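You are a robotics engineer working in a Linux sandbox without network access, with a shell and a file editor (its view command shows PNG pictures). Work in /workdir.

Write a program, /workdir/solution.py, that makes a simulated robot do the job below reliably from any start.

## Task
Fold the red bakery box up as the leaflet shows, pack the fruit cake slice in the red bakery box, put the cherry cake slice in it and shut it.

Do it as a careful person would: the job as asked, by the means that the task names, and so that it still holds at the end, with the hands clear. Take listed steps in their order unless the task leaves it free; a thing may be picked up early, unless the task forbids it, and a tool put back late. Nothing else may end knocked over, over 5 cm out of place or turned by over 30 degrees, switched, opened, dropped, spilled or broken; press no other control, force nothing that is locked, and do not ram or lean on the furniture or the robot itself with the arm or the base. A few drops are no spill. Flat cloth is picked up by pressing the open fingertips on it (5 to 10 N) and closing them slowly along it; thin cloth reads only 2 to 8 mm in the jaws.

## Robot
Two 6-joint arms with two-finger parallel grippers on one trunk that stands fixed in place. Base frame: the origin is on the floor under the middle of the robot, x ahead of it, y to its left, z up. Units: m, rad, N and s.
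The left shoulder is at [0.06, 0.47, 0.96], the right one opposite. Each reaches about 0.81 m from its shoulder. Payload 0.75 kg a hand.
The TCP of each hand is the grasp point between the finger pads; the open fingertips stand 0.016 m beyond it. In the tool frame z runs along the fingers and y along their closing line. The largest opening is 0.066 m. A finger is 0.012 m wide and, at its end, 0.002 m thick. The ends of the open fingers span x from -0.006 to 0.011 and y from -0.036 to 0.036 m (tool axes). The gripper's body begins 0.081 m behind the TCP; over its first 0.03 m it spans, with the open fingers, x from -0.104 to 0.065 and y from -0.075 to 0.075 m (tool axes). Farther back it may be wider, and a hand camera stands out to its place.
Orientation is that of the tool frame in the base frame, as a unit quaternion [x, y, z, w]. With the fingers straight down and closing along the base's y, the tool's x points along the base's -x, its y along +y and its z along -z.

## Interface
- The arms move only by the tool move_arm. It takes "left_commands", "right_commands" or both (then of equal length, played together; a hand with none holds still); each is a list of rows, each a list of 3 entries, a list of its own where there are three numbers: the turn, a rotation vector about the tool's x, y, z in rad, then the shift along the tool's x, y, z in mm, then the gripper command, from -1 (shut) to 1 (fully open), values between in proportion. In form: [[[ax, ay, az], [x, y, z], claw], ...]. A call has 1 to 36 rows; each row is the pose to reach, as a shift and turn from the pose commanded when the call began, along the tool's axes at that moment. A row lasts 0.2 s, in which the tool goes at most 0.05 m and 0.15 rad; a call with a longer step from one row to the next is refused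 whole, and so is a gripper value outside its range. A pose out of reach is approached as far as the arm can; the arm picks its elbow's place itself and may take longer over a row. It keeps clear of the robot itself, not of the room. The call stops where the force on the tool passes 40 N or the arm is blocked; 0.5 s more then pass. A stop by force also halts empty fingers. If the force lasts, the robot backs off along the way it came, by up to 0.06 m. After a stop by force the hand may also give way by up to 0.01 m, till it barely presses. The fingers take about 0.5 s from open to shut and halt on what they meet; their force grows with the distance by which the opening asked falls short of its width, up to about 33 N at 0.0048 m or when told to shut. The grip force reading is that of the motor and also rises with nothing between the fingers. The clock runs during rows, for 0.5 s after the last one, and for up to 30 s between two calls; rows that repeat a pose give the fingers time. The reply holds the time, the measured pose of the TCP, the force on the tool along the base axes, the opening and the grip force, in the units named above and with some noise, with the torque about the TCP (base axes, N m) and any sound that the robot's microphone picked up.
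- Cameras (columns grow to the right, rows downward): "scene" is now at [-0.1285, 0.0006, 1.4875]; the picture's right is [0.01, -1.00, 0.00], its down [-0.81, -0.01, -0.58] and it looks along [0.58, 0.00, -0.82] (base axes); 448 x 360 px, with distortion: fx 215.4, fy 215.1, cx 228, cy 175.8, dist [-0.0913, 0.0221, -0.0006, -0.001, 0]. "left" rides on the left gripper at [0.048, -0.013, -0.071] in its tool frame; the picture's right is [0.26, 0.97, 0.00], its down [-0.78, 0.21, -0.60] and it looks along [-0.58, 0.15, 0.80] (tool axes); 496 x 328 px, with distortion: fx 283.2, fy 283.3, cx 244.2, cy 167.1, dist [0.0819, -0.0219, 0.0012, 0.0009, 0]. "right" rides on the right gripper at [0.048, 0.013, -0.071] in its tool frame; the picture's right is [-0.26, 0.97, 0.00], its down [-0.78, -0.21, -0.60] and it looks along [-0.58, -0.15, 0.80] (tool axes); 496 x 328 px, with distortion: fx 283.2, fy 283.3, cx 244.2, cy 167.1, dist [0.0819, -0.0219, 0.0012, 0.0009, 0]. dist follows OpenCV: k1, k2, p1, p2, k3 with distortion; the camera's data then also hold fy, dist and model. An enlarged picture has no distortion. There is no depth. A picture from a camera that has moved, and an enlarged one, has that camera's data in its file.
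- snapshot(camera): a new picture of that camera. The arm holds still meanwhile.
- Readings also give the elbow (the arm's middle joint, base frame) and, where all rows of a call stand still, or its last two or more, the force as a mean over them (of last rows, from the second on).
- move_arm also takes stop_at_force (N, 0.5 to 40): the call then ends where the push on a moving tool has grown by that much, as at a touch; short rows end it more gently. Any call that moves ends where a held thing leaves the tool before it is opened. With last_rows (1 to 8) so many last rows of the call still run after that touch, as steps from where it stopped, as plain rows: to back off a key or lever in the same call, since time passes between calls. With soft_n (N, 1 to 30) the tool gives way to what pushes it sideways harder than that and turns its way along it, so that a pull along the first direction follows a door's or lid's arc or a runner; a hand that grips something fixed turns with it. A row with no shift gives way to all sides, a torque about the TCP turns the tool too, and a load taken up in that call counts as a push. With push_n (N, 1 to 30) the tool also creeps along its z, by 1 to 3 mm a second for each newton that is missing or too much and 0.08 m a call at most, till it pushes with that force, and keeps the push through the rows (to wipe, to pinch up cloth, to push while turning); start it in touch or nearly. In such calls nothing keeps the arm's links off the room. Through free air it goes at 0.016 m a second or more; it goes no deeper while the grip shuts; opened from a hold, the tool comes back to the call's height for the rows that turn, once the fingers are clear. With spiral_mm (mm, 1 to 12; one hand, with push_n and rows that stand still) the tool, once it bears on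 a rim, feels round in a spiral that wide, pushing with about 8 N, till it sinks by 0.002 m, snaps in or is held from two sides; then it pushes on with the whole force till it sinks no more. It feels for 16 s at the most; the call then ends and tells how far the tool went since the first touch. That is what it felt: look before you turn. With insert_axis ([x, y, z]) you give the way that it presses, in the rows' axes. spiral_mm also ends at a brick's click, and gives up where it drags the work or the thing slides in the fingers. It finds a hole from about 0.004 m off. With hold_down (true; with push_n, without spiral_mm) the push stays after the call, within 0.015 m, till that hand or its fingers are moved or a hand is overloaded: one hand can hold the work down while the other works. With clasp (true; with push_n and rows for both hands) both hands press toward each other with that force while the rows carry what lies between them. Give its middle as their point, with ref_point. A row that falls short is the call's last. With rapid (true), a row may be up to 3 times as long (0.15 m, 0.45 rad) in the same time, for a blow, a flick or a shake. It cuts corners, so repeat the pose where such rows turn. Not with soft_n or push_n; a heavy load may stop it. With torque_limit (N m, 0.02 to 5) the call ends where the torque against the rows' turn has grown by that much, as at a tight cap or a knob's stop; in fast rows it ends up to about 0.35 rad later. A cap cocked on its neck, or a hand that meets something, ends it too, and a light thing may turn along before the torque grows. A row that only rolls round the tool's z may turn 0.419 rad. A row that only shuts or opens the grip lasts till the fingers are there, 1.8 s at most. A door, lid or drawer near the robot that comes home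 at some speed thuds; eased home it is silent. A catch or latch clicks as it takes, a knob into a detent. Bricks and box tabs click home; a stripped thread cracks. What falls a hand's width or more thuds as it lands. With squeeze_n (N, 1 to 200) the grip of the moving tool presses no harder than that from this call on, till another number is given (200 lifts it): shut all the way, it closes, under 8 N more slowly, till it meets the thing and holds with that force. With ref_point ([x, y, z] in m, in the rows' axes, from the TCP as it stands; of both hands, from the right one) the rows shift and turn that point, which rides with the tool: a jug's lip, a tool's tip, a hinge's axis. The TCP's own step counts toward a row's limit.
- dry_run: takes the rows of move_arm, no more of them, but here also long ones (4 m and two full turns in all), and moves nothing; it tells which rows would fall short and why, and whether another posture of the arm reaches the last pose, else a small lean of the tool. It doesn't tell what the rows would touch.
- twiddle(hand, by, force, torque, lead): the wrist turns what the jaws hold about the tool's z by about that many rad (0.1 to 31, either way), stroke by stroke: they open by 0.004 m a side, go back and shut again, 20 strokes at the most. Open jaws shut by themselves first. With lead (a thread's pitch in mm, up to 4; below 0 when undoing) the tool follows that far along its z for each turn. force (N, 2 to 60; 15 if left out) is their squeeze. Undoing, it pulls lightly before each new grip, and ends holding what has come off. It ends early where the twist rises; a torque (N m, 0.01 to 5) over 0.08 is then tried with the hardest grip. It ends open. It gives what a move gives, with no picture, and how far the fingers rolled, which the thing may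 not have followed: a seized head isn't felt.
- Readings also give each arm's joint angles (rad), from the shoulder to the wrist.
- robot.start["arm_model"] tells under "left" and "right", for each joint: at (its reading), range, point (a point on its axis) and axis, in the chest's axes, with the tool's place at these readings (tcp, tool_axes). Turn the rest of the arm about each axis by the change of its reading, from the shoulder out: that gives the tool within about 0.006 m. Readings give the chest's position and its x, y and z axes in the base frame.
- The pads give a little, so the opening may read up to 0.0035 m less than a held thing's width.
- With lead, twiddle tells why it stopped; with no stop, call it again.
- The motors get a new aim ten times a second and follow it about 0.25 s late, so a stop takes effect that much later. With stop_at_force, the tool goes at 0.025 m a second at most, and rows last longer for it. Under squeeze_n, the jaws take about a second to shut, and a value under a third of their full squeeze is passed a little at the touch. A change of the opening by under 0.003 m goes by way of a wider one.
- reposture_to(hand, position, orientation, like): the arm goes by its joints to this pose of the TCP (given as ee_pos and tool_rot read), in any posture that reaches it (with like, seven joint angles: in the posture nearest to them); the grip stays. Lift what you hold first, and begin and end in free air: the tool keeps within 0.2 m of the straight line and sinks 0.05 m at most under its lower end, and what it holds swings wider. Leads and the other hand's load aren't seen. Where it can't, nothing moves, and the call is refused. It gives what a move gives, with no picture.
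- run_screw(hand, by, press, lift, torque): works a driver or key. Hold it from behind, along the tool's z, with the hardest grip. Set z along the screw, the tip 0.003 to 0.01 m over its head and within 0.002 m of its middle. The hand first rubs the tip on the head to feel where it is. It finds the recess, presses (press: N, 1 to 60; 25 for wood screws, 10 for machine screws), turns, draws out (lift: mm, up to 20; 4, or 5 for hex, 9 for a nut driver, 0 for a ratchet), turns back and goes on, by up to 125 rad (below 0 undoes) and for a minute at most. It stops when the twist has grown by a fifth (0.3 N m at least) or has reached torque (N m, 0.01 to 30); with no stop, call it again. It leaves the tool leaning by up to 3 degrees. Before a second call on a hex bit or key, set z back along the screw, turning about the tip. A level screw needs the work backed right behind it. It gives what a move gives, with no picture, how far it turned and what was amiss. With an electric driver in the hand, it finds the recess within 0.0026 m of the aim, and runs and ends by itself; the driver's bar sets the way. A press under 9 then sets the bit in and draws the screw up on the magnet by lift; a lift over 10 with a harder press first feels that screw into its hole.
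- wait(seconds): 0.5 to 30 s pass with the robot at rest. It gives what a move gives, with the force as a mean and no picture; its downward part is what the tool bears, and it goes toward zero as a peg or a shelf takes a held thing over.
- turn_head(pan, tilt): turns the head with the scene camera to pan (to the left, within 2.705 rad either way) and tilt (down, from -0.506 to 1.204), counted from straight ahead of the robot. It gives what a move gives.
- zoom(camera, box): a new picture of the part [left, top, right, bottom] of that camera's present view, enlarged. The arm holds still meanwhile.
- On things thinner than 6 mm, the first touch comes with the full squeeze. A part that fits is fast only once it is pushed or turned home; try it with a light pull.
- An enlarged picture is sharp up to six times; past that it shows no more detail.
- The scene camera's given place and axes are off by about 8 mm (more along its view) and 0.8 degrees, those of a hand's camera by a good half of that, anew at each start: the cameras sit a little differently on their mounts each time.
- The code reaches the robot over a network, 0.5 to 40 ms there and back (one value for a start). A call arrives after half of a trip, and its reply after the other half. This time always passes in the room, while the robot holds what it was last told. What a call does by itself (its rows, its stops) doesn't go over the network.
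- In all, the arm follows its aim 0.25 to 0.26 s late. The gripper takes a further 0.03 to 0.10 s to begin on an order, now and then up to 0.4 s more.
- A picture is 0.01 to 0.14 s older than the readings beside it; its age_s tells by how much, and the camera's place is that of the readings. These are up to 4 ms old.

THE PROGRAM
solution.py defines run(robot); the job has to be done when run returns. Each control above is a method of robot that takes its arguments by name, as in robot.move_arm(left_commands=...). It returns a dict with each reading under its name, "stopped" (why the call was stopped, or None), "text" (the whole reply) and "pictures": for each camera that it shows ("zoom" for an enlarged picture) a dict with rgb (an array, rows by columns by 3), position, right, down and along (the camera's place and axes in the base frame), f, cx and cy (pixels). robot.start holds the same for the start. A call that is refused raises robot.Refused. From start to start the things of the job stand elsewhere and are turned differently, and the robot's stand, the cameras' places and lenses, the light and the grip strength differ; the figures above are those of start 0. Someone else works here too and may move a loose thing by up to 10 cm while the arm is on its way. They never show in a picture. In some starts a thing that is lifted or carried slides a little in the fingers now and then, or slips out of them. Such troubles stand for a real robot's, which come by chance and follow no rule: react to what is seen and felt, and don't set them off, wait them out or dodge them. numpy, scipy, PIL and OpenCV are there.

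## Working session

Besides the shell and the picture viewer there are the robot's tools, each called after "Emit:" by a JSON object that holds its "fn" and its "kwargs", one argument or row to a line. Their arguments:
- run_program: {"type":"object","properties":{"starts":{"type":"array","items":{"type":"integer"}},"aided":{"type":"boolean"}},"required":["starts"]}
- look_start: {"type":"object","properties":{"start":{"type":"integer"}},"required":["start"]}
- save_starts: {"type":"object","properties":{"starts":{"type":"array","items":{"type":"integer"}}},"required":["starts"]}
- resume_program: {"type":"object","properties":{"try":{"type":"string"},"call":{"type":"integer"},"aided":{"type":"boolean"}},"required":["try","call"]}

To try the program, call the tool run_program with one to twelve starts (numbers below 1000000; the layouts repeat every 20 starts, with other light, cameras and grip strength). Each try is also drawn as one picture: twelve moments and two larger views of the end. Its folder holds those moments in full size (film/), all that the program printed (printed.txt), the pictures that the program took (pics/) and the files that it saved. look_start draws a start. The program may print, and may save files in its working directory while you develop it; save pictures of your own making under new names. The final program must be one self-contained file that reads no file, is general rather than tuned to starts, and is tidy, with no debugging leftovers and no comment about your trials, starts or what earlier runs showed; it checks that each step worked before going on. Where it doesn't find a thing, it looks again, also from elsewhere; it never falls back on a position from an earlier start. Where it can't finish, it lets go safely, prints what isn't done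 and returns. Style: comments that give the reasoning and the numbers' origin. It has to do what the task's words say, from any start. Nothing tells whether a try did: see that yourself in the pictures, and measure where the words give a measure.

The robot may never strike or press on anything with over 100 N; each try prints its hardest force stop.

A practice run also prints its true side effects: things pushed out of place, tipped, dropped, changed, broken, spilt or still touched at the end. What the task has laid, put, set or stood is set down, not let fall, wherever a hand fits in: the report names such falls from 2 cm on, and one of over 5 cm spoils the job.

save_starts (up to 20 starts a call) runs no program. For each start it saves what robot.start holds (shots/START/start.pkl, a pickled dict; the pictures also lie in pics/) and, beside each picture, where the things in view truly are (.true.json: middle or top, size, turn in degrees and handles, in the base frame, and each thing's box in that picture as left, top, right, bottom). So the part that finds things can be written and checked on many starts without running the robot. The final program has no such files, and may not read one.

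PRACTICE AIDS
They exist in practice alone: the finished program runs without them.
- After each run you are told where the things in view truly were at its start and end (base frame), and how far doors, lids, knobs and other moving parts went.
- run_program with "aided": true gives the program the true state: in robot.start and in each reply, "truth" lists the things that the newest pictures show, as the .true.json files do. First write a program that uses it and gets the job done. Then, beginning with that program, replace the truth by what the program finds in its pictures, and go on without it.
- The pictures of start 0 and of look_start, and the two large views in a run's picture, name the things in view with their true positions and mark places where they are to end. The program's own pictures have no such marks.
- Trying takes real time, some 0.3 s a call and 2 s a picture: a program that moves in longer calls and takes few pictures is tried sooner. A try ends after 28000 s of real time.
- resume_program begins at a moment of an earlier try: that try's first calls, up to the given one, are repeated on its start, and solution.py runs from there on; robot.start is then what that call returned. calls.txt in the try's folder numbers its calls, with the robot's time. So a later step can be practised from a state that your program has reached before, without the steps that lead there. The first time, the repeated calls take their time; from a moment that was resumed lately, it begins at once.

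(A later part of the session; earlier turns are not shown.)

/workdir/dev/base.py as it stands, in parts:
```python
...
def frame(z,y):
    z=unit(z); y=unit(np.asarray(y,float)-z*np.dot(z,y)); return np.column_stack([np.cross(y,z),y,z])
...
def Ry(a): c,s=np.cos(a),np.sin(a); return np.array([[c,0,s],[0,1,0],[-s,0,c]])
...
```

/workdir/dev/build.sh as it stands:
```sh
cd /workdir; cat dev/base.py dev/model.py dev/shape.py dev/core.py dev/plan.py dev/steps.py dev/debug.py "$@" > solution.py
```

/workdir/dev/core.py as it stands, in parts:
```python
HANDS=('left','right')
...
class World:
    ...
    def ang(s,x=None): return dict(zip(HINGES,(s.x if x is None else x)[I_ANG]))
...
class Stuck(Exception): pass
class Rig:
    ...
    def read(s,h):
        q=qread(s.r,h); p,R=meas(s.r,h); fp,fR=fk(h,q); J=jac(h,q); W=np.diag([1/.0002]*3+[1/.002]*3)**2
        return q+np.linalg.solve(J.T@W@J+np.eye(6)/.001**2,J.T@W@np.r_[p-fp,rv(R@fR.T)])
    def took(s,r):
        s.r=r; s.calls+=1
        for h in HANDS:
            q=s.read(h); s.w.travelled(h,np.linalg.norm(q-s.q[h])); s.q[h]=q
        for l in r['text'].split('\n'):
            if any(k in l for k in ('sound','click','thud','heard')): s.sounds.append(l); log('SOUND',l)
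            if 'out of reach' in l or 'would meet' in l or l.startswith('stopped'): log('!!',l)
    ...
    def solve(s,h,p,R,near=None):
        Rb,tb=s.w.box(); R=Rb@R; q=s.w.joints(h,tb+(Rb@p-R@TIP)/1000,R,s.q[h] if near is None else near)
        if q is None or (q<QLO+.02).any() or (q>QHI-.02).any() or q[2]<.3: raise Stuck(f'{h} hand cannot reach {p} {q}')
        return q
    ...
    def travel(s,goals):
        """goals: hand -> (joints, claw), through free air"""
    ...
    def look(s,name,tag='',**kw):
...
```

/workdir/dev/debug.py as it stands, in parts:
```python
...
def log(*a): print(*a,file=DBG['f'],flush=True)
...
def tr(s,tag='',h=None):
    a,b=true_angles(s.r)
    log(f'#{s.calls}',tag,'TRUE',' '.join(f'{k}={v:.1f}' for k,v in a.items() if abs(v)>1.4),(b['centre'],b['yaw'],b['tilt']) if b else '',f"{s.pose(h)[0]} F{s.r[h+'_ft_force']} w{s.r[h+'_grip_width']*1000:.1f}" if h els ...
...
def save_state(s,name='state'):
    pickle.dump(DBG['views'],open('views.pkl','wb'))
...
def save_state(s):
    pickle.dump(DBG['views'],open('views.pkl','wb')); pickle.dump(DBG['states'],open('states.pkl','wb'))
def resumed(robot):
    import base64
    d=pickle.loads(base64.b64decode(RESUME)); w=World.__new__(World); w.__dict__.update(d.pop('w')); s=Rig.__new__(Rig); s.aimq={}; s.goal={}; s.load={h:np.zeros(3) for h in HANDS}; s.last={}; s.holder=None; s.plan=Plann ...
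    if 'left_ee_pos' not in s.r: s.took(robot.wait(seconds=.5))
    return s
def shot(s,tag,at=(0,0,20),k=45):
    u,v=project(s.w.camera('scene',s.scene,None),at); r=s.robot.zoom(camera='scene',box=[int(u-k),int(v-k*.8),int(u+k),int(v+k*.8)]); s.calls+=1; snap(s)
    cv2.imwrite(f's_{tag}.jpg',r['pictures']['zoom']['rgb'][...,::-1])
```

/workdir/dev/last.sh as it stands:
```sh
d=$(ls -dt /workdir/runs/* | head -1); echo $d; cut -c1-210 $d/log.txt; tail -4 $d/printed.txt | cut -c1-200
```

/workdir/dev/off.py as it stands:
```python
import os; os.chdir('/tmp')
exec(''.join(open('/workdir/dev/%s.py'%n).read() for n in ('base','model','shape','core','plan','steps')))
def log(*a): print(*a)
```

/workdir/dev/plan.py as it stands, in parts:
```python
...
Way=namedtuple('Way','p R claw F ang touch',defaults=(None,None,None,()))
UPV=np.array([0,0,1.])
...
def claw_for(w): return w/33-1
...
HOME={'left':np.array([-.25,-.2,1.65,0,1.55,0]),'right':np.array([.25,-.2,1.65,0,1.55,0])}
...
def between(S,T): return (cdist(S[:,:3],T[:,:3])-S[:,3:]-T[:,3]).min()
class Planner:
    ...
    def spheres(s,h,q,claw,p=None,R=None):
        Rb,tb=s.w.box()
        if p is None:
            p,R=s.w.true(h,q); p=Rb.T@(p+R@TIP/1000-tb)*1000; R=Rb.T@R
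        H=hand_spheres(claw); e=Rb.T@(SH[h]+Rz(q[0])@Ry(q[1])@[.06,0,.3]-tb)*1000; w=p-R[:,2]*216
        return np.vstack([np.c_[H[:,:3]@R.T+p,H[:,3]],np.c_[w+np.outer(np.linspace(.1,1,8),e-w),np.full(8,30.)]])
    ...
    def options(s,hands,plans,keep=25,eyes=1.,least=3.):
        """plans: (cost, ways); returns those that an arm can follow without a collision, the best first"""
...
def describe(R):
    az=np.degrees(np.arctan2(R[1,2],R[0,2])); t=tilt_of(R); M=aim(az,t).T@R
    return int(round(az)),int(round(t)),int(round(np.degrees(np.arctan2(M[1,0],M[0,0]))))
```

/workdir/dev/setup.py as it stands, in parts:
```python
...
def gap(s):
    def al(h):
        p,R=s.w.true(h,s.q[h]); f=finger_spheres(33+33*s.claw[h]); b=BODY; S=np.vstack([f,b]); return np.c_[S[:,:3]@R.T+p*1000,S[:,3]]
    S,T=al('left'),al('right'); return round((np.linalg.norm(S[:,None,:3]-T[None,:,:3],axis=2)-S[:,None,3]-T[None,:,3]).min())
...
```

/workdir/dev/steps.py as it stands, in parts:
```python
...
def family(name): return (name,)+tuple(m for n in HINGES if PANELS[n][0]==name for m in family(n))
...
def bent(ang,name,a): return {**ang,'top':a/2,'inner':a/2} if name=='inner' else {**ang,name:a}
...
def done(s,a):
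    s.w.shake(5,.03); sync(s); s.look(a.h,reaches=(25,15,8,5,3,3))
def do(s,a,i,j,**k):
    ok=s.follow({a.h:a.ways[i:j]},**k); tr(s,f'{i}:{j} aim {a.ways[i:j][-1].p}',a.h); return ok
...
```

```bash
cd /workdir; cat dev/steps.py dev/debug.py dev/setup.py dev/e1.py dev/res.py dev/mont.py | cut -c1-260
```

```text
SPRING=28.
def family(name): return (name,)+tuple(m for n in HINGES if PANELS[n][0]==name for m in family(n))
def edge_grip(R,d,w=0):
    """for shut fingers that push along d: offset of the leading tip corner, its height over the lowest one, and the overhang of the finger above it"""
    P=(finger_points(w)@R.T).reshape(8,-1,3)
    if w:
        P,Q=(P[:4],P[4:]) if R[:,1]@d<0 else (P[4:],P[:4])
        if Q[:,0,2].min()<P[:,0,2].min()+.13*w or abs(R[:,1]@d)<.92: return P[0,0],9,9,w
    tips=P[:,0]; k=int(np.argmax(tips@d-.3*tips[:,2])); v=P[:,5]-tips[k]
    return tips[k],tips[k,2]-tips[:,2].min(),(v@d/v[:,2]).max(),w
EDGE={'sideR':((127.8,0),(-1,0)),'sideL':((-127.8,0),(1,0)),'inner':((0,-181.2),(0,1)),'flap':((0,307),(0,-1)),'lid':((0,263.2),(0,-1))}
def edge_way(R,grip,name,along,ang,sink,N=0.,back=0.,up=0.,down=0.):
    xy,d=EDGE[name]; d=np.array([*d,0.]); off,high,over,w=grip; u=-frames(ang)[name][0]@d; c,s=-u@d,u[2]
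    p=on_panel(ang,name,*(xy+np.abs(d[1::-1])*along),-CARD/2); sink=min(sink,max(0,p[2]-high-2)); p=p-UPV*sink-d*sink*max(over,-c/max(s,.1)); p[2]=max(p[2],high)
    return Way(p-off-d*back+UPV*up,R,claw_for(w),-u*N-UPV*down,ang,('table',)+family(name)+(('top',) if name=='inner' else ()))
def bent(ang,name,a): return {**ang,'top':a/2,'inner':a/2} if name=='inner' else {**ang,name:a}
def lift_plans(ang,name,later,alongs=(0,)):
    """the pad of an open finger stands on the table, pushes on the panel's free edge and rides up with it; later: (state, sink) further on"""
    d=np.array([*EDGE[name][1],0.])
    for R in orientations((9,16,23),rolls=range(0,360,15)):
        g=edge_grip(R,d,50)
        if g[1]<1.2:
            for along in alongs:
                W=lambda a,sink=0,w=50,**k:edge_way(R,edge_grip(R,d,w),name,along,a,sink,**k)
                yield g[1]+6*(1-abs(R[:,1]@d))+tilt_of(R)/40+abs(along)/40,([W(ang,back=8,up=45),W(ang,back=6,up=10),W(ang,back=5)]+[W(bent(ang,name,a)) for a in (0,20,42)]
                    +[W(a,sink,w)._replace(F=d*N) for a,sink,w,N in later]+[W(*later[-1][:3],back=8),W(*later[-1][:3],back=12,up=40)])
def sweep_plans(name,states,rest,sink,alongs=(0,)):
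    """the finger comes from behind the edge of a half raised panel and takes it through the given states"""
    d=np.array([*EDGE[name][1],0.])
    for R in orientations():
        g=edge_grip(R,d)
        if -.7<g[2]<.4:
            for along in alongs:
                W=lambda a,**k:edge_way(R,g,name,along,a,sink,**k)
                yield 2*max(0,g[2]+.1)+tilt_of(R)/40+abs(along)/40,[W(states[0],back=16,up=45),W(states[0],back=10)]+[W(a) for a in states]+[W(rest,back=8),W(rest,back=14,up=40)]
def push_plans(name,xy,states,rest,touch=()):
    """the fingertip pushes on the outer face of an upright panel"""
    def W(R,a,back=0.,out=0.): return Way(touching(a,name,*xy,R)-frames(a)[name][0][:,2]*back-R[:,2]*out,R,-1,None,a,(name,)+touch)
    for R in orientations():
        lean=[frames(a)[name][0][:,2]@R[:,2] for a in (states[0],states[-1])]
        if lean[0]>-.62 and lean[1]>-.45:
            yield 2*max(0,.2-lean[1])+tilt_of(R)/40,[W(R,states[0],14,60),W(R,states[0],12)]+[W(R,a) for a in states]+[W(R,rest,8),W(R,rest,12,55)]
def pinch_plans(name,xy,inward,states,slants,open_mm=30.,touch=()):
    """the fingers pinch a panel at xy and turn with it through the given states"""
    g=claw_for(open_mm)
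    for slant in slants:
        for flip in (1,-1):
            T=frame(Rz(np.radians(slant))@[*inward,0],[0,0,flip])
            def W(a,claw,out=0.): R=frames(a)[name][0]@T; return Way(on_panel(a,name,*xy)-R[:,2]*out,R,claw,None,a,(name,)+touch)
            yield abs(slant)/40,[W(states[0],g,65),W(states[0],g)]+[W(a,-1) for a in states]+[W(states[-1],g),W(states[-1],g,50)]
def hold_plans(spots,states):
    for cost,(x,y) in spots:
        for R in orientations():
            p=np.array([x,y,CARD-(SHUT@R.T)[:,2].min()]); W=lambda a,out=0.:Way(p-R[:,2]*out,R,-1,None,a,('table',))
            yield cost+tilt_of(R)/40,[W(states[0],70),W(states[0],12)]+[W(a) for a in states]
def roll_plans(ang,xs=(0,)):
    """one finger rolls the inner wall over and down while the other backs the front wall from outside"""
    rel=ang['top']+ang['inner']; st=lambda f,r:{**bent(ang,'inner',r),'front':f}; touch=('front','top','inner','fearL','fearR')
    for x in xs:
        for slant in (-30,-20,-10,0,10,20,30):
            for flip in (1,-1):
                def W(a,lean,w=None,back=0.,up=0.):
                    R=Rx(np.radians(lean))@Ry(-np.radians(slant))@frame([0,0,-1],[0,flip,0]); y=R[:,1]*flip; L=on_panel(a,'inner',x,-160,-CARD/2)+[0,-back,up]
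                    w=(L[1]+75.5)/y[1] if w is None else w
                    return Way(L-y*w/2,R,claw_for(w),None,a,touch)
                a0=st(ang['front'],rel); end=st(90,180)
                yield abs(slant)/30+abs(x)/30,[W(a0,20,42,22,50),W(a0,20,42,18),W(st(80,rel+15),20,42,2),W(st(90,max(65,rel+22)),20,42),W(st(90,100),20),W(st(90,120),18),W(st(90,140),14),W(st(90,160),7),W(end,0),W(end,0,30,-10),W(end,0,30,-10,55)]
def span(a,b,n): return [{k:a.get(k,0)+(b.get(k,0)-a.get(k,0))*t for k in {*a,*b}} for t in np.linspace(0,1,n)]
BASE_SPOTS=[(0,(0,0)),(.2,(35,0)),(.2,(-35,0)),(.2,(0,35)),(.2,(0,-35))]
def bear(s,opts,press):
    F={o.h:press for o in opts}; s.press=press
    for k in range(3):
        s.follow({o.h:[o.ways[2]._replace(F=-UPV*F[o.h])] for o in opts})
        for o in opts: tr(s,f'held {F[o.h]:.0f}',o.h)
        short={h:press-s.r[h+'_ft_force'][2] for h in F}
        if max(short.values())<3: break
        F={h:F[h]+np.clip(short[h]*1.2,-5,10) for h in F}
    for o in opts: s.touched(o.h,CARD)
    return F
def drag_plans(ang,spots,goal):
    for cost,spot in spots:
        a=np.array([*spot,0.]); at=lambda t:Rz(goal[2]*t)@a+np.array([*goal[:2],0])*t
        for R in orientations(rolls=range(0,360,45)):
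            z=UPV*(CARD-(SHUT@R.T)[:,2].min()); W=lambda t,out=0.:Way(at(t)+z-R[:,2]*out,R,-1,None,ang,('table',))
            yield cost+tilt_of(R)/40,[W(0,60),W(0,12),W(0),W(.33),W(.67),W(1),W(1,12),W(1,60)]
def drag(s,to):
    let_go(s); ang=s.w.ang(); P=s.plan; x=s.w.x[:3].copy(); goal=np.r_[(Rz(-x[2])@np.r_[to[:2]-x[:2],0])[:2],to[2]-x[2]]
    A=P.options(['left'],drag_plans(ang,[(0,(0,150)),(.2,(35,150)),(.4,(0,100)),(.6,(40,60))],goal),eyes=.3); B=P.options(['right'],drag_plans(ang,[(0,(0,-40)),(.1,(-40,-40))],goal),eyes=.3)
    opts=P.pair(A,B,True); s.ready(*opts); s.follow({o.h:o.ways[1:2] for o in opts}); F=bear(s,opts,15)
    pull={o.h:unit(o.ways[5].p-o.ways[2].p)*4 for o in opts}; before=np.array([s.pose(o.h)[0] for o in opts])
    s.follow({o.h:[w._replace(F=pull[o.h]-UPV*F[o.h]) for w in o.ways[2:6]]+[o.ways[5]._replace(F=-UPV*F[o.h])] for o in opts},step=10)
    for o in opts: tr(s,f'dragged {o.ways[5].p}',o.h)
    after=np.array([s.pose(o.h)[0] for o in opts]); s.follow({o.h:o.ways[5:] for o in opts})
    u,v=before[1]-before[0],after[1]-after[0]; turn=np.arctan2(u[0]*v[1]-u[1]*v[0],u[:2]@v[:2])
    s.w.x[:2]+=(Rz(x[2])@(after.mean(0)-Rz(turn)@before.mean(0)))[:2]; s.w.x[2]+=turn; s.w.shake(8,.05); s.goal.clear()
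    for n in ('scene',)+HANDS: s.look(n,reaches=(30,20,12,8,5,3,3))
def let_go(s):
    if s.holder:
        o=s.holder; s.holder=None; s.follow({o.h:[o.ways[2],o.ways[1],o.ways[0]]})
def prepare(s,plans,press=18.,spots=BASE_SPOTS,hands=HANDS):
    """chooses the working hand and the holding one, holds the box down and brings the worker to its first waypoint"""
    P=s.plan; A=P.options(hands,plans)
    if not A: raise Stuck('out of reach')
    st=[x.ang for x in A[0].ways]; st=[st[0],st[len(st)//2],st[-3],st[-1]]; B=[]; a=None
    if s.holder:
        o=s.holder; B=P.options([o.h],[(0,o.ways[:2]+[o.ways[2]._replace(ang=x) for x in st])],eyes=0)
        try: a,b=P.pair([x for x in A if x.cost<A[0].cost+.6],B)
        except Stuck: pass
    if a is None:
        a,b=P.pair(A,P.options({h for h in HANDS for x in A if x.h!=h},hold_plans(spots,st),60,.3)); let_go(s)
        s.ready(a,b); s.look(a.h); s.follow({b.h:[b.ways[1]]})
    else: s.ready(a); s.look(a.h)
    if s.holder is None or abs(s.press-press)>3:
        bear(s,[b],press); s.holder=b; s.w.shake(3,.02); s.look(a.h)
    return a
def done(s,a):
    s.w.shake(5,.03); sync(s); s.look(a.h,reaches=(25,15,8,5,3,3))
def do(s,a,i,j,**k):
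    ok=s.follow({a.h:a.ways[i:j]},**k); tr(s,f'{i}:{j} aim {a.ways[i:j][-1].p}',a.h); return ok
def shift_box(s,v): s.w.x[:2]+=(Rz(s.w.x[2])@v)[:2]
def land(s,h,way):
    free=s.r[h+'_ft_force'][2]
    for k in range(1,6):
        s.follow({h:[way._replace(p=way.p-UPV*1.8*k)]},step=5)
        if s.r[h+'_ft_force'][2]>max(free,3)+3: break
    s.touched(h,0,way.claw)
def lift_once(s,a,name,N,dwell):
    W=a.ways; h=a.h; d=np.array([*EDGE[name][1],0.]); claw=W[2].claw; ang=W[0].ang
    do(s,a,1,2); s.look(h); give=lambda:s.r[h+'_grip_width']*1000-w0; w0=s.r[h+'_grip_width']*1000; land(s,h,W[2]); q=s.q[h]; p0=s.pose(h)[0]; s.sunk=.004
    gap=(W[3].p-p0)@d; slide=d*(gap+5); tr(s,f'down {W[3].p}',h)
    for k in range(4):
        if not s.creep(h,q,[(slide*t,d*N*u,claw) for t,u in ((.4,0),(.8,0),(1,.5),(1,1),(1,1))[3*(k>0):]],1): return False
        tr(s,'slid',h)
        if (s.pose(h)[0]-W[3].p)@d>.5: break
        slide+=d*3
    P=np.array([on_panel(bent(ang,name,t),name,*EDGE[name][0],-CARD/2) for t in range(0,90,3)]); P-=P[0]
    inward=lambda z:np.interp(z,P[:,2],P@d); top=(W[5].p-W[3].p)[2]; z=extra=slid=0
    for k in range(9):
        more=d*np.clip((1.5-give())*5,-3,3)*(k>0); zs=np.linspace(z,min(z+9,top),4)[1:]; slide=slide+more
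        if not s.creep(h,q,[(slide+d*inward(v)+UPV*(v+extra),d*N,claw) for v in zs],-1): return False
        p=s.pose(h)[0]; z=p[2]-p0[2]; extra+=np.clip(zs[-1]-z,-5,5); last,slid=slid,(p-W[3].p)@d-inward(z)-2; tr(s,f'z {z:.1f} slid {slid:.1f} give {give():.1f}',h)
        lost=give()<.4 or slid-last>10
        if z>top-4 or lost: break
    if lost: return False
    s.goal[h]=s.pose(h); k=len(W)-5; do(s,a,6,k); s.took(s.robot.wait(seconds=dwell)); tr(s,'dwelt',h); do(s,a,k,None)
    return True
def lift(s,name,later,N=6.,dwell=6):
    for k in range(4):
        ang={**s.w.ang(),name:0}; d=np.array(EDGE[name][1])
        a=prepare(s,lift_plans(ang,name,later,(0,-30,30)),22.,[(c+abs(y)/60,d*x+d[::-1]*y) for c,x in ((0,55),(.1,30),(.2,0)) for y in (0,30,-30)])
        if not lift_once(s,a,name,N,dwell): s.follow({a.h:[a.ways[0]._replace(p=s.pose(a.h)[0]+UPV*20),a.ways[0]]})
        done(s,a)
        if s.w.ang()[name]>40: break
def simple(s,plans,**k):
    a=prepare(s,plans,**k); do(s,a,1,2); do(s,a,2,-2); do(s,a,-2,None); done(s,a)
def fold(s,name,top):
    a=s.w.ang(); return span(a,{**a,name:top},6),{**a,name:top-SPRING}
def survey(s):
    def views(h,spot):
        for R in orientations((0,15,30)):
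            m=s.w.mount[h]; ray=R@unit(m['along']-.15*m['down'])
            if ray[2]<-.75: p=np.array([*spot,0])-ray*230-R@(m['position']-TIP); yield tilt_of(R)/30,[Way(p,R,1,None,s.w.ang())]*2
    for k,spots in enumerate((((20,90),(0,-70)),((60,-20),(-60,-30)))):
        A,B=s.plan.pair(*[s.plan.options([h],views(h,x)) for h,x in zip(HANDS,spots)],True,40)
        s.ready(A,B)
        for h in HANDS: s.look(h,reaches=(35,25,15,8,5,3,3) if k==0 else (15,8,5,3,3),mount=k==0)
    s.look('scene',reaches=(20,12,8,5,3,3))
DBG={'views':[],'n':0,'f':open('log.txt','w')}
np.set_printoptions(precision=1)
def log(*a): print(*a,file=DBG['f'],flush=True)
def true_angles(r):
    d={t['name']:t for t in r.get('truth') or []}
    return {n:d['red bakery box '+v]['now'] for n,v in TRUE.items() if 'red bakery box '+v in d},d.get('red bakery box')
def tr(s,tag='',h=None):
    a,b=true_angles(s.r)
    log(f'#{s.calls}',tag,'TRUE',' '.join(f'{k}={v:.1f}' for k,v in a.items() if abs(v)>1.4),(b['centre'],b['yaw'],b['tilt']) if b else '',f"{s.pose(h)[0]} F{s.r[h+'_ft_force']} w{s.r[h+'_grip_width']*1000:.1f}" if h else '')
def debug_view(s,name,c,q,info,tag,r):
    DBG['n']+=1; s.calls+=1; a,b=true_angles(r); e=s.w.ang()
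    if 'truth' in r: s.r['truth']=r['truth']
    if DBG.get('loud'): log(f"#{s.calls} v{DBG['n']}",name,tag,(info['inl'],info['n'],round(info['z'],1)) if info else None,'box',s.w.x[:2],round(np.degrees(s.w.x[2]),1),' '.join(f"{k}={v:.0f}"+(f"/{a[k]:.0f}" if k in a else '') for k,v in e.items() if abs(v)>
    cv2.imwrite(f"v{DBG['n']:03d}_{name}.jpg",draw(s.w.camera(name,c,q),e)[...,::-1])
def save_state(s,name='state'):
    pickle.dump(DBG['views'],open('views.pkl','wb'))
DBG['states']={}
def snap(s):
    DBG['states'][s.calls]=pickle.dumps({k:v for k,v in s.__dict__.items() if k not in('robot','r','w','plan')}|{'holder':s.holder and (*s.holder[:2],[tuple(x) for x in s.holder.ways],*s.holder[3:]),'w':s.w.__dict__,'blocks':s.plan.blocks})
_took=Rig.took
def _took2(s,r): _took(s,r); snap(s)
Rig.took=_took2
_dv=debug_view
def debug_view(s,*a): _dv(s,*a); snap(s)
def save_state(s):
    pickle.dump(DBG['views'],open('views.pkl','wb')); pickle.dump(DBG['states'],open('states.pkl','wb'))
def resumed(robot):
    import base64
    d=pickle.loads(base64.b64decode(RESUME)); w=World.__new__(World); w.__dict__.update(d.pop('w')); s=Rig.__new__(Rig); s.aimq={}; s.goal={}; s.load={h:np.zeros(3) for h in HANDS}; s.last={}; s.holder=None; s.plan=Planner(w); s.plan.blocks=d.pop('blocks',[]);
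    if 'left_ee_pos' not in s.r: s.took(robot.wait(seconds=.5))
    return s
def shot(s,tag,at=(0,0,20),k=45):
    u,v=project(s.w.camera('scene',s.scene,None),at); r=s.robot.zoom(camera='scene',box=[int(u-k),int(v-k*.8),int(u+k),int(v+k*.8)]); s.calls+=1; snap(s)
    cv2.imwrite(f's_{tag}.jpg',r['pictures']['zoom']['rgb'][...,::-1])
def setup(robot):
    b=[t for t in robot.start['truth'] if t['name']=='red bakery box'][0]
    w=World(b['centre'][0]*1000,b['centre'][1]*1000,np.radians(b['yaw'])); w.P[:3,:3]=np.diag([1,1,.005])**2
    s=Rig(robot,w)
    for h in HANDS: log(h,s.calibrate(h,robot.start['pictures'][h],robot.start))
    return s
def fin(p,R,side,w=66.):
    """tool tip-centre for a given place of one fingertip"""
    return np.asarray(p,float)-R[:,1]*side*w/2
def gap(s):
    def al(h):
        p,R=s.w.true(h,s.q[h]); f=finger_spheres(33+33*s.claw[h]); b=BODY; S=np.vstack([f,b]); return np.c_[S[:,:3]@R.T+p*1000,S[:,3]]
    S,T=al('left'),al('right'); return round((np.linalg.norm(S[:,None,:3]-T[None,:,:3],axis=2)-S[:,None,3]-T[None,:,3]).min())
def first_looks(s):
    s.jump('left',s.solve('left',np.array([-90,130,130.]),aim(-50,0)))
    s.look('left',reaches=(35,25,15,8,5,3,3))
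    s.jump('right',s.solve('right',np.array([-20,-120,110.]),aim(55,10)))
    s.look('right',reaches=(35,25,15,8,5,3,3))
    s.look('scene',reaches=(20,12,8,5,3,3))
def zoom_tip(s,h,P,k=45):
    c=s.robot.start['pictures'][h] if 'pictures' in s.robot.start and h in s.robot.start['pictures'] else dict(f=283.2,cx=244.2,cy=167.1)
    u,v=project({**s.w.mount[h],'f':283.2,'cx':244.2,'cy':167.1},P); u=np.clip(u,k,495-k); v=np.clip(v,k*.7,327-k*.7)
    s.robot.zoom(camera=h,box=[int(u-k),int(v-k*.7),int(u+k),int(v+k*.7)]); s.calls+=1
def sync(s):
    a,b=true_angles(s.r)
    for n,v in a.items(): s.w.expect(n,v,1.)
def side(s,n):
    a=s.w.ang(); st=lambda v:{**a,n:v}
    lift(s,n,[(st(58),6,48,6),(st(75),12,42,3),(st(95),14,36,2),(st(120),12,30,2),(st(146),8,30,2),(st(120),12,30,0),(st(95),14,36,0),(st(72),12,40,0)])
def ear(s,n,xy,top=150):
    a=s.w.ang(); st=span(a,{**a,n:top},7)
    o=prepare(s,push_plans(n,xy,st,{**a,n:70}))
    do(s,o,1,2); do(s,o,2,-2); s.took(s.robot.wait(seconds=5)); tr(s,'dwelt',o.h); s.follow({o.h:o.ways[5:-3][::-1]+o.ways[-2:]}); done(s,o); tr(s,n)
def run(robot):
    s=resumed(robot); t0=time.time()
    try:
        for n in ('sideL','sideR'):
            side(s,n)
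            if s.w.ang()[n]<60: return
        for n,x in (('fearL',-108),('fearR',108)): ear(s,n,(x,-112),135)
        shot(s,'ears')
    except Exception: import traceback; log(traceback.format_exc()[-900:])
    finally: save_state(s); log(time.time()-t0,s.r['time_s'])
import sys,pickle,base64,glob
d=glob.glob(f'/workdir/runs/{int(sys.argv[1]):03d}_*')[0]
open('/workdir/dev/resume.py','w').write('RESUME=%r\n'%base64.b64encode(pickle.load(open(d+'/states.pkl','rb'))[int(sys.argv[2])]))
print(d, [l for l in open(d+'/calls.txt') if l.split()[0]==sys.argv[2]])
import sys,glob
from PIL import Image, ImageDraw
# usage: mont.py cols scale files...
cols=int(sys.argv[1]); sc=float(sys.argv[2]); fs=sys.argv[3:]
ims=[Image.open(f).convert('RGB') for f in fs]
w=int(max(i.width for i in ims)*sc); h=int(max(i.height for i in ims)*sc)
W=Image.new('RGB',(w*cols,h*((len(ims)+cols-1)//cols)))
for i,(f,im) in enumerate(zip(fs,ims)):
    im=im.resize((int(im.width*sc),int(im.height*sc)),Image.LANCZOS); ImageDraw.Draw(im).text((3,3),f.split('/')[-1][:-4],fill=(0,255,0)); W.paste(im,((i%cols)*w,(i//cols)*h))
W.save('/workdir/pics/m.png')
```

View /workdir/pics/leaf2.png

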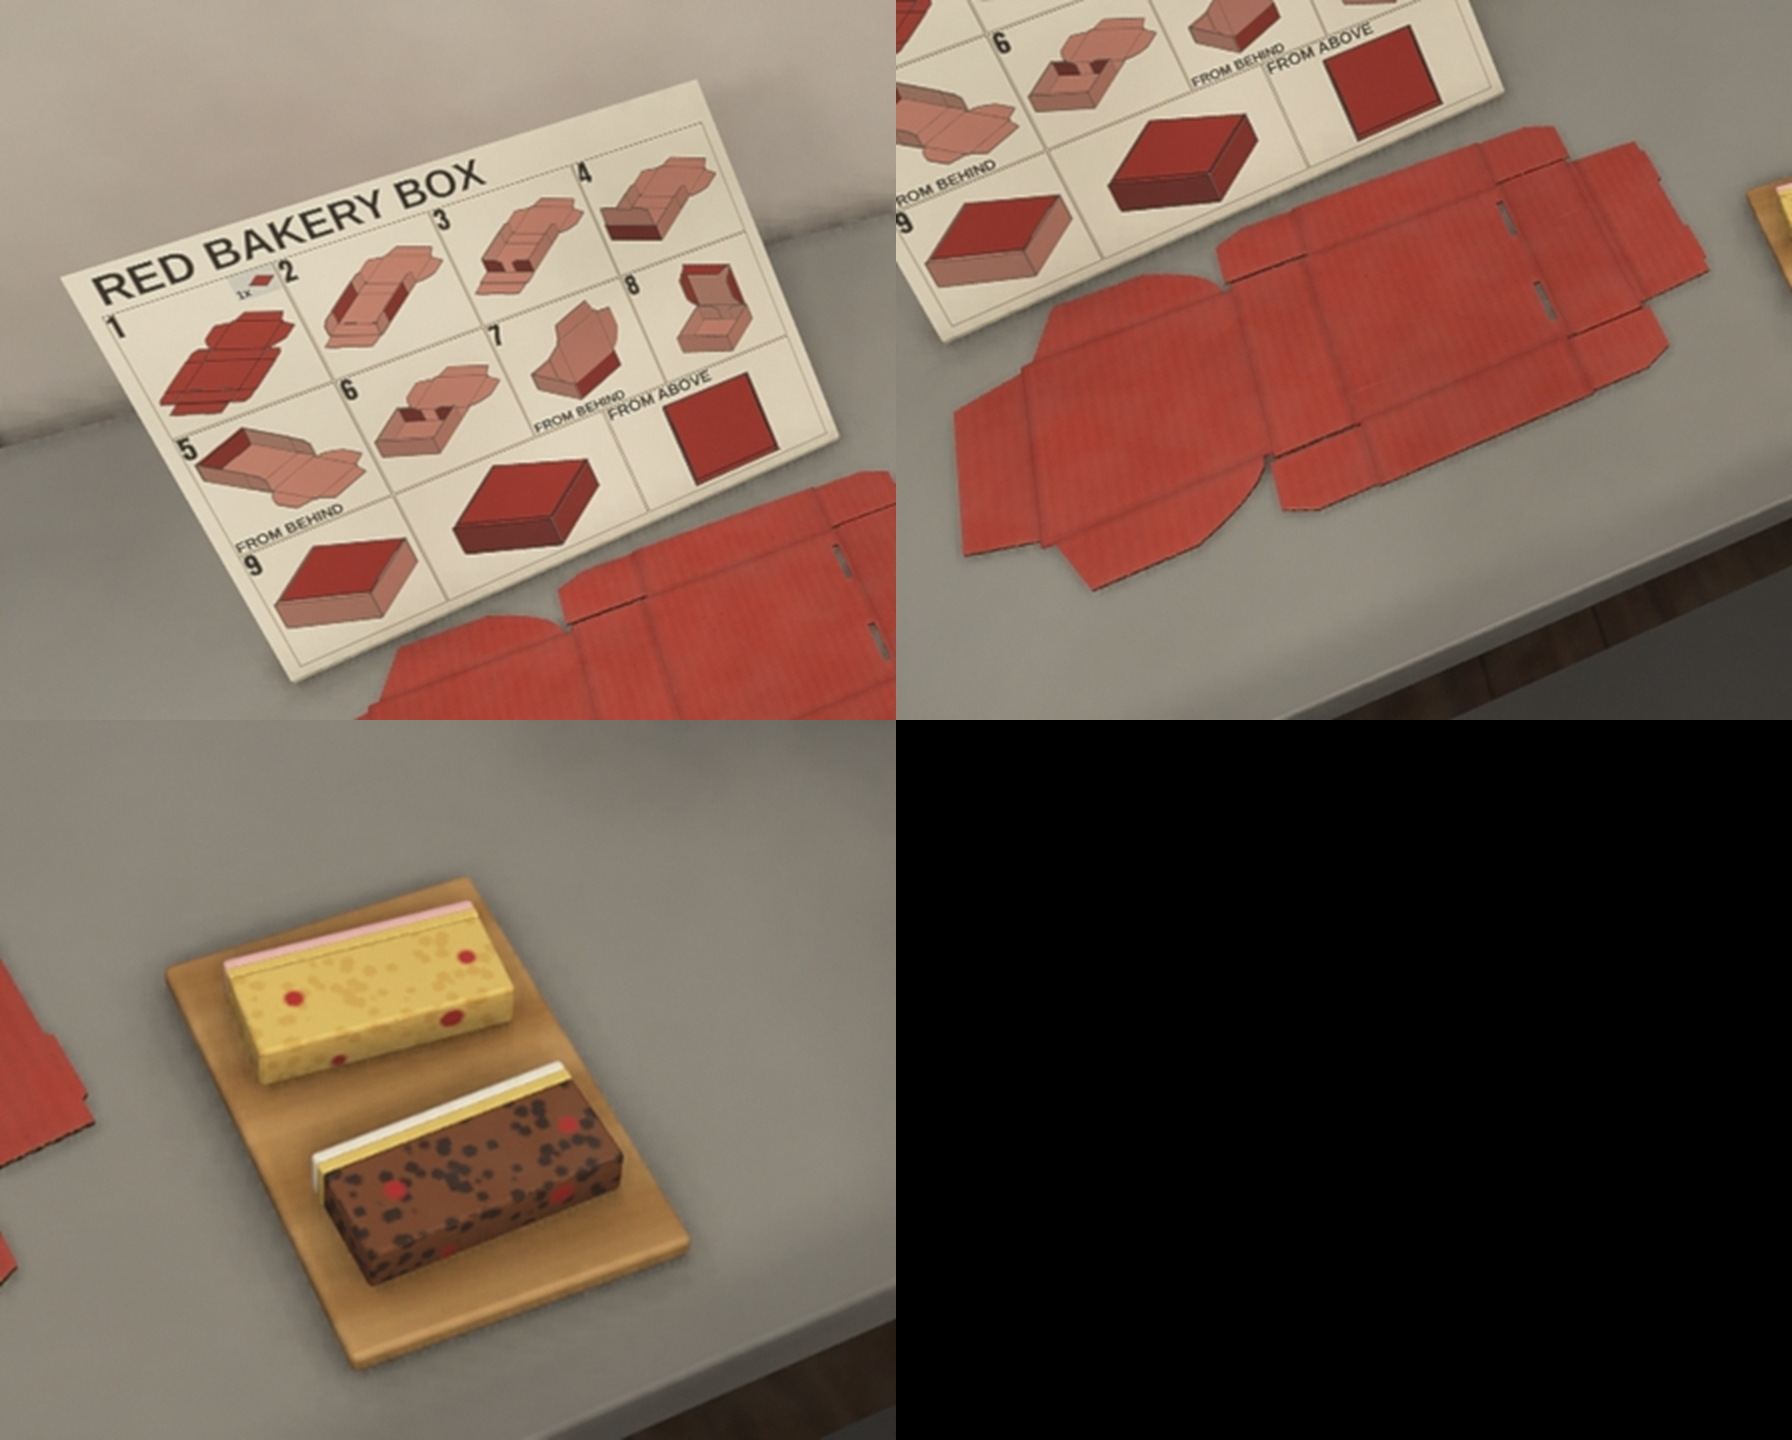

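```bash
cd /workdir; cat > dev/fold.py <<'EOF'
FLAPS={'sideR':((76.5,0),(1,0),51.3),'sideL':((-76.5,0),(-1,0),51.3),'wingR':((72,208),(1,0),44),'wingL':((-72,208),(-1,0),44),'flap':((0,263.2),(0,1),43.8),'inner':((0,-128.6),(0,-1),52.6)}
def leaning(u,lean,slant,flip):
    """tool whose fingers close along u, its top leaning against u; returns it and the direction of the outer finger"""
    c,s=np.cos(np.radians(lean)),np.sin(np.radians(lean)); out=u*c+UPV*s
    return frame(u*s-UPV*c,out*flip)@Ry(np.radians(slant)),out
def hinge_of(name,along):
    H,u,L=FLAPS[name]; u=np.array([*u,0.]); return np.array([*H,CARD/2])+np.cross(UPV,u)*along,u,L
def prise_plans(ang,name,alongs=(0,),top=45):
    for along in alongs:
        H,u,L=hinge_of(name,along); a=62.5-L; touch=('table','top')+family(name)
        for slant in (0,-10,10,-20,20,-30,30):
            for flip in (1,-1):
                def W(lean,w,claw,press=0.,up=0.,drift=0.):
                    R,out=leaning(u,lean,slant,flip); th=max(0,lean+np.degrees(np.arcsin(a*np.sin(np.radians(lean))/L)))
                    p=H-u*(a+drift)+out*w/2+UPV*(CARD/2+5*abs(R[2,0])+1.85*max(0,out[2])+up)
                    return Way(p,R,claw,-UPV*press,bent(ang,name,th if press else ang[name]),touch)
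                g=claw_for(50); gap=lambda l:np.sqrt(L*L-(a*np.sin(np.radians(l)))**2)+a*np.cos(np.radians(l))
                yield abs(slant)/12+abs(along)/40,([W(-3.5,66,1,up=45),W(-3.5,66,1,up=9),W(-3.5,66,1,16),W(-3.5,62,g,16,drift=1)]
                    +[W(l,gap(l),g,16,drift=2+l/8) for l in np.linspace(0,top,7)]+[W(top,66,1,up=6,drift=8),W(top,66,1,up=40,drift=8)])
def solo(s,plans,hands=HANDS):
    A=s.plan.options(hands,plans)
    if not A: raise Stuck('out of reach')
    a=A[0]; other=HANDS[a.h=='left']; S=s.plan.spheres(other,s.q[other],s.claw[other]); goals={a.h:(s.solve(a.h,a.ways[0].p,a.ways[0].R,a.qs[0]),a.ways[0].claw)}
    log('solo',a.h,round(a.cost,1),round(a.gap),describe(a.ways[1].R),len(A))
    if min(between(S,T) for T in a.S)<30: goals={other:(HOME[other],s.claw[other]),**goals}
    s.travel(goals); s.look(a.h)
    return a
def prise(s,name,hands=HANDS):
    a=solo(s,prise_plans(s.w.ang(),name),hands)
    do(s,a,1,2); s.look(a.h); s.look(a.h); do(s,a,2,3); do(s,a,3,4,squeeze_n=8)
    do(s,a,4,7); do(s,a,7,-2); do(s,a,-2,None,squeeze_n=200); done(s,a)
EOF
cat > dev/e1.py <<'EOF'
def run(robot):
    s=resumed(robot); t0=time.time()
    try:
        for n,h in (('sideL',['right']),('sideR',HANDS),('inner',HANDS),('flap',HANDS),('wingL',HANDS),('wingR',HANDS)):
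            try: prise(s,n,h)
            except Stuck as e: log(n,e)
        shot(s,'end',(0,60,0),70)
    except Exception: import traceback; log(traceback.format_exc()[-900:])
    finally: save_state(s); log(time.time()-t0,s.r['time_s'])
EOF
sed -i 's#dev/steps.py dev/debug.py#dev/steps.py dev/fold.py dev/debug.py#' dev/build.sh; sed -i "s/'plan','steps')/'plan','steps','fold')/" dev/off.py
python dev/res.py 30 16; sh dev/build.sh dev/setup.py dev/resume.py dev/e1.py; ls runs | tail -12
cat > /tmp/t3.py <<'EOF'
exec(open('/workdir/dev/off.py').read())
w=World(379,141,np.radians(36)); P=Planner(w)
for n in FLAPS:
    for h in HANDS:
        A=P.options([h],prise_plans(w.ang(),n)); print(n,h,len(A),[(round(a.cost,1),round(a.gap),describe(a.ways[1].R)) for a in A[:3]])
EOF
python /tmp/t3.py
```

```text
/workdir/runs/030_start0 ['16 22.7 s snapshot\n']
029_start5
030_start0
031_start0
032_start0
033_start0
034_start0
035_start0
036_start0
037_start0
038_start0
039_start0
040_start0
sideR left 5 [(np.float64(0.9), 34, (180, 3, -90)), (np.float64(1.7), 30, (109, 11, -161)), (np.float64(1.9), 31, (-109, 11, -19))]
sideR right 0 []
sideL left 5 [(np.float64(0.9), 34, (0, 3, 90)), (np.float64(1.7), 30, (71, 11, 161)), (np.float64(1.9), 23, (-71, 11, 19))]
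sideL right 0 []
wingR left 3 [(np.float64(2.4), 12, (109, 11, -161)), (np.float64(2.6), 23, (100, 20, -170)), (np.float64(3.4), 16, (96, 30, -173))]
wingR right 0 []
wingL left 0 []
wingL right 0 []
flap left 0 []
flap right 0 []
inner left 0 []
inner right 0 []
```

```bash
cd /workdir; cat >> dev/fold.py <<'EOF'
def crease_plans(ang,name,now,top=140,alongs=(0,)):
    """the lower finger goes under the raised edge like a dustpan; then the jaws pinch the panel and turn it about its hinge"""
    for along in alongs:
        H,u,L=hinge_of(name,along); touch=('table','top')+family(name); way=lambda t:u*np.cos(np.radians(t))+UPV*np.sin(np.radians(t))
        for slant in (0,-10,10,-20,20,-30,30):
            for flip in (1,-1):
                R,out=leaning(u,-33,slant,flip); E=H+way(now)*L; low=2+5*abs(R[2,0])+1.5; depth=min((E[2]-low)/way(57)[2],L-24); tip=E-way(57)*depth+out*CARD/2
                def scoop(back,up): return Way(tip-out*28+u*back+UPV*up,R,claw_for(56),None,bent(ang,name,now),touch)
                def W(t,w=0,lift=0.,to=None): return Way(H+way(t)*(L-depth+lift),leaning(u,t-90,slant,flip)[0],claw_for(w),None,bent(ang,name,t),touch)
                rest=min(.62*(top-12),90)
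                yield abs(slant)/15+abs(along)/40,[scoop(20,40),scoop(20,5),scoop(16,0),scoop(0,0),W(57,6),W(57)]+[W(t) for t in np.linspace(57,top,8)[1:]]+[W((top+rest)/2),W(rest+5),W(rest+5,40),W(rest+5,40,50)]
def crease(s,name,hands=HANDS):
    ang=s.w.ang(); a=solo(s,crease_plans(ang,name,ang[name]+(ang['top'] if name=='inner' else 0)),hands)
    do(s,a,1,2); s.look(a.h); do(s,a,2,4); do(s,a,4,6); do(s,a,6,9); do(s,a,9,-4); s.took(s.robot.wait(seconds=6)); tr(s,'dwelt',a.h); do(s,a,-4,None); done(s,a)
EOF
cat > dev/e1.py <<'EOF'
def run(robot):
    s=resumed(robot); t0=time.time()
    try:
        for n in ('wingR','sideL','sideR'):
            try: prise(s,n); crease(s,n)
            except Stuck as e: log(n,e)
        shot(s,'end',(0,60,0),70)
    except Exception: import traceback; log(traceback.format_exc()[-900:])
    finally: save_state(s); log(time.time()-t0,s.r['time_s'])
EOF
sh dev/build.sh dev/setup.py dev/resume.py dev/e1.py
cat > /tmp/t3.py <<'EOF'
exec(open('/workdir/dev/off.py').read())
w=World(379,141,np.radians(36)); P=Planner(w)
for n in FLAPS:
    for h in HANDS:
        A=P.options([h],crease_plans(w.ang(),n,24)); print(n,h,len(A),[(round(a.cost,1),round(a.gap),describe(a.ways[1].R)) for a in A[:3]])
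EOF
python /tmp/t3.py
```

```text
sideR left 4 [(np.float64(1.0), 20, (180, 33, -90)), (np.float64(1.6), 16, (162, 34, -105)), (np.float64(1.7), 17, (-162, 34, -75))]
sideR right 0 []
sideL left 0 []
sideL right 0 []
wingR left 1 [(np.float64(3.7), 8, (146, 38, -118))]
wingR right 0 []
wingL left 0 []
wingL right 0 []
flap left 0 []
flap right 0 []
inner left 0 []
inner right 0 []
```

Emit:
{"fn": "resume_program", "kwargs": {
  "try": "030_start0",
  "call": 16,
  "aided": true
}}

```text
start 0: the program ran to its end; ended at 100 s after 56 calls; force stops 0; side effects: none; picture: runs/041_start0/film.png
truly, at the start (base frame, m): red bakery box middle [0.351, 0.151, 0.741], turned 32.0 degrees; fruit cake slice middle [0.536, -0.107, 0.76], turned -56.0 degrees; red bakery box inside top [0.35, 0.153, 0.743], turned 32.0 degrees; cherry cake slice middle [0.613, -0.061, 0.76], turned -63.0 degrees; red bakery box back wall middle [0.298, 0.236, 0.741], turned to -0.0 degrees (shut 90.0, open 0.0); red bakery box left side middle [0.264, 0.097, 0.741], turned to -0.0 degrees (shut 90.0, open 0.0); red bakery box left back ear middle [0.212, 0.182, 0.741], turned to 0.0 degrees (shut 90.0, open 0.0); red bakery box front wall middle [0.404, 0.067, 0.741], turned to -0.0 degrees (shut 90.0, open 0.0); red bakery box right side middle [0.438, 0.205, 0.741], turned to -0.0 degrees (shut 90.0, open 0.0); red bakery box right back ear middle [0.385, 0.29, 0.741], turned to 0.0 degrees (shut 90.0, open 0.0); red bakery box left front ear middle [0.317, 0.013, 0.741], turned to -0.0 degrees (shut 90.0, open 0.0); red bakery box wall top middle [0.419, 0.042, 0.741], turned to -0.0 degrees (shut 90.0, open 0.0); red bakery box lid middle [0.248, 0.316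, 0.741], turned to 0.0 degrees (shut 90.0, open 0.0); red bakery box right front ear middle [0.49, 0.12, 0.741], turned to -0.0 degrees (shut 90.0, open 0.0); red bakery box inner wall middle [0.434, 0.018, 0.741], turned to 0.0 degrees (shut 90.0, open 0.0); red bakery box right lid wing middle [0.324, 0.367, 0.741], turned to 0.0 degrees (shut 90.0, open 0.0)
truly, at the end (base frame, m): red bakery box middle [0.374, 0.126, 0.742], turned 39.0 degrees; fruit cake slice middle [0.536, -0.107, 0.76], turned -56.0 degrees; red bakery box inside top [0.373, 0.128, 0.743], turned 39.0 degrees; cherry cake slice middle [0.613, -0.061, 0.76], turned -63.0 degrees; red bakery box right side middle [0.453, 0.19, 0.742], turned to 0.2 degrees (shut 90.0, open 0.0); red bakery box right front ear middle [0.516, 0.112, 0.742], turned to 0.0 degrees (shut 90.0, open 0.0); red bakery box right back ear middle [0.391, 0.268, 0.742], turned to 0.1 degrees (shut 90.0, open 0.0); red bakery box front wall middle [0.436, 0.049, 0.742], turned to 0.1 degrees (shut 90.0, open 0.0); red bakery box back wall middle [0.311, 0.204, 0.742], turned to -0.0 degrees (shut 90.0, open 0.0); red bakery box wall top middle [0.454, 0.026, 0.742], turned to -0.0 degrees (shut 90.0, open 0.0); red bakery box inner wall middle [0.472, 0.004, 0.742], turned to -0.0 degrees (shut 90.0, open 0.0); red bakery box right lid wing middle [0.321, 0.338, 0.742], turned to 0.5 degrees (shut 90.0, open 0.0); red bakery box left side middle [0.294, 0.062, 0.742], turned to 0.2 degrees (shut 90.0, open 0.0); red bakery box lid middle [0.252, 0.278, 0.741], turned to 0.0 degrees (shut 90.0, open 0.0); red bakery box left front ear middle [0.357, -0.015, 0.742], turned to 0.2 degrees (shut 90.0, open 0.0); red bakery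 box left back ear middle [0.232, 0.14, 0.742], turned to 0.2 degrees (shut 90.0, open 0.0)
truly, parts that move: red bakery box back wall turns from 90 (shut) to 0 (open) degrees: -0 at the start, -0 to 0.1 on the way, -0 at the end; red bakery box left side turns from 90 (shut) to 0 (open) degrees: -0 at the start, -0 to 0.3 on the way, 0.2 at the end; red bakery box left back ear turns from 90 (shut) to 0 (open) degrees: 0 at the start, 0 to 0.2 on the way, 0.2 at the end; red bakery box front wall turns from 90 (shut) to 0 (open) degrees: -0 at the start, -0 to 0.2 on the way, 0.1 at the end; red bakery box right side turns from 90 (shut) to 0 (open) degrees: -0 at the start, -0 to 0.2 on the way, 0.2 at the end; red bakery box right back ear turns from 90 (shut) to 0 (open) degrees: 0 at the start, 0 to 0.1 on the way, 0.1 at the end; red bakery box left front ear turns from 90 (shut) to 0 (open) degrees: -0 at the start, -0 to 0.3 on the way, 0.2 at the end; red bakery box wall top turns from 90 (shut) to 0 (open) degrees: -0 at the start, -0 to -0 on the way, -0 at the end
```

```bash
cd /workdir; sh dev/last.sh
```

```text
/workdir/runs/041_start0
solo left 2.9 11 (109, 11, -161) 3
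#19 1:2 aim [ 86.4 208.   10.9] TRUE  ([0.38, 0.14, 0.742], 36.0, 0) [ 85.1 208.4  11.1] F[3.4, -4.0, 5.1] w65.9
#22 2:3 aim [ 86.4 208.    1.9] TRUE  ([0.38, 0.14, 0.742], 36.0, 0) [ 84.9 210.2   2.7] F[0.3, 1.5, 22.7] w65.6
#23 3:4 aim [ 83.4 208.    2. ] TRUE  ([0.379, 0.137, 0.742], 36.0, 0) [ 84.2 208.8   2.4] F[8.4, 2.3, 7.1] w53.7
#24 4:7 aim [ 79.4 208.   12.3] TRUE  ([0.379, 0.135, 0.742], 37.0, 0) [ 77.6 208.1  10.3] F[10.2, -3.6, -2.7] w49.8
#25 7:-2 aim [ 65.4 208.   24.4] TRUE  ([0.376, 0.133, 0.742], 38.0, 0) [ 63.6 208.6  21.7] F[0.4, 9.3, 14.6] w48.9
#26 -2:None aim [ 68.8 208.   68.3] TRUE  ([0.375, 0.132, 0.742], 38.0, 0) [ 67.6 208.3  66.1] F[4.8, -8.5, -9.8] w66.0
wingR out of reach
solo left 1.4 34 (0, 3, 90) 5
#30 1:2 aim [-98.2   0.   10. ] TRUE  ([0.375, 0.132, 0.742], 38.0, 0) [-100.7    1.6    9.4] F[-5.2, 9.5, 4.5] w66.0
#33 2:3 aim [-98.2   0.    1. ] TRUE  ([0.375, 0.132, 0.742], 38.0, 0) [-100.5    2.4    3. ] F[0.6, -1.6, 21.3] w65.6
#34 3:4 aim [-95.2   0.    1.1] TRUE  ([0.375, 0.131, 0.741], 38.0, 0) [-102.2    2.4    2.7] F[-1.9, -6.8, 11.7] w60.5
#35 4:7 aim [-91.4   0.   11.5] TRUE  ([0.378, 0.134, 0.741], 38.0, 0) [-91.2   3.4  10.6] F[3.2, -6.4, 5.9] w50.0
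#36 7:-2 aim [-78.4   0.   25. ] TRUE  ([0.378, 0.134, 0.741], 38.0, 0) [-84.    3.7  21.6] F[-11.5, 2.4, 17.0] w48.3
#37 -2:None aim [-80.6   0.   67.6] TRUE  ([0.386, 0.139, 0.741], 39.0, 0) [-82.3  -0.5  65.8] F[11.2, -10.5, -6.9] w66.0
solo left 2.2 12 (34, 38, 118) 1
#41 1:2 aim [-127.7    0.    24.4] TRUE  ([0.386, 0.139, 0.741], 39.0, 0) [-128.9   -0.3   23.6] F[0.4, -6.2, 4.1] w56.2
#43 2:4 aim [-107.7    0.    19.4] TRUE  ([0.386, 0.139, 0.741], 39.0, 0) [-110.3   -0.9   18.8] F[9.2, -24.5, -6.8] w56.2
#44 4:6 aim [-106.6    0.    47.9] TRUE  ([0.386, 0.139, 0.741], 39.0, 0) [-106.8   -0.3   47.1] F[8.1, -22.4, -7.9] w0.0
#45 6:9 aim [-74.    0.   56.7] TRUE  ([0.386, 0.139, 0.741], 39.0, 0) [-74.2  -0.3  55.9] F[13.9, -19.2, -5.1] w0.0
#46 9:-4 aim [-34.2   0.   37. ] TRUE  ([0.386, 0.139, 0.741], 39.0, 0) [-35.1   0.6  34.6] F[-19.0, 12.5, 5.4] w0.0
#47 dwelt TRUE  ([0.386, 0.139, 0.741], 39.0, 0) [-34.7  -0.   35.1] F[-12.1, 7.8, 4.3] w0.0
#48 -4:None aim [-86.8   0.  106.3] TRUE  ([0.386, 0.139, 0.741], 39.0, 0) [-87.4   1.  104.9] F[0.5, -0.2, -7.7] w40.2
solo left 0.9 34 (180, 3, -90) 5
#52 1:2 aim [98.2  0.  10. ] TRUE  ([0.386, 0.139, 0.741], 39.0, 0) [97.5  5.4  3.9] F[-12.4, 8.6, 4.5] w65.8
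#55 2:3 aim [98.2  0.   1. ] TRUE  ([0.386, 0.139, 0.741], 39.0, 0) [97.7  4.1  2.1] F[-7.1, 3.7, 22.7] w65.2
#56 3:4 aim [95.2  0.   1.1] TRUE  ([0.388, 0.14, 0.741], 39.0, 0) [102.7   4.2   1.9] F[10.8, -1.6, 11.1] w55.0
#57 4:7 aim [91.4  0.  11.5] TRUE  ([0.382, 0.133, 0.741], 40.0, 0) [92.3  2.5  9.8] F[12.3, -7.7, 0.9] w49.6
#58 7:-2 aim [78.4  0.  25. ] TRUE  ([0.378, 0.131, 0.741], 40.0, 0) [80.7  3.7 21. ] F[-2.3, 11.7, 15.2] w48.4
#59 -2:None aim [80.6  0.  67.6] TRUE  ([0.374, 0.126, 0.742], 39.0, 0) [82.1  0.7 66.2] F[7.7, -10.8, -7.6] w65.5
solo left 0.5 36 (180, 33, -90) 3
#63 1:2 aim [126.7   0.   22.9] TRUE  ([0.374, 0.126, 0.742], 39.0, 0) [125.2   2.   19.6] F[3.1, -0.8, 4.2] w55.5
#65 2:4 aim [106.7   0.   17.9] TRUE  ([0.374, 0.126, 0.742], 39.0, 0) [105.4  -0.7  16.8] F[18.7, -6.8, -7.4] w55.5
#66 4:6 aim [105.6   0.   46.3] TRUE  ([0.374, 0.126, 0.742], 39.0, 0) [103.4   2.4  44.1] F[9.3, -3.5, -7.3] w0.2
#67 6:9 aim [74.1  0.  54.9] TRUE  ([0.374, 0.126, 0.742], 39.0, 0) [73.1  0.1 52.8] F[13.8, -11.2, -4.6] w0.2
#68 9:-4 aim [35.6  0.  35.8] TRUE  ([0.374, 0.126, 0.742], 39.0, 0) [33.9  0.9 32.9] F[-7.0, 12.4, 5.8] w0.2
#69 dwelt TRUE  ([0.374, 0.126, 0.742], 39.0, 0) [33.7 -0.6 33.3] F[-4.3, 9.0, 4.1] w0.2
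#70 -4:None aim [ 86.7   0.  104.4] TRUE  ([0.374, 0.126, 0.742], 39.0, 0) [ 84.8   0.9 101.2] F[-1.2, 0.5, -8.1] w39.8
121.56236338615417 99.6
```

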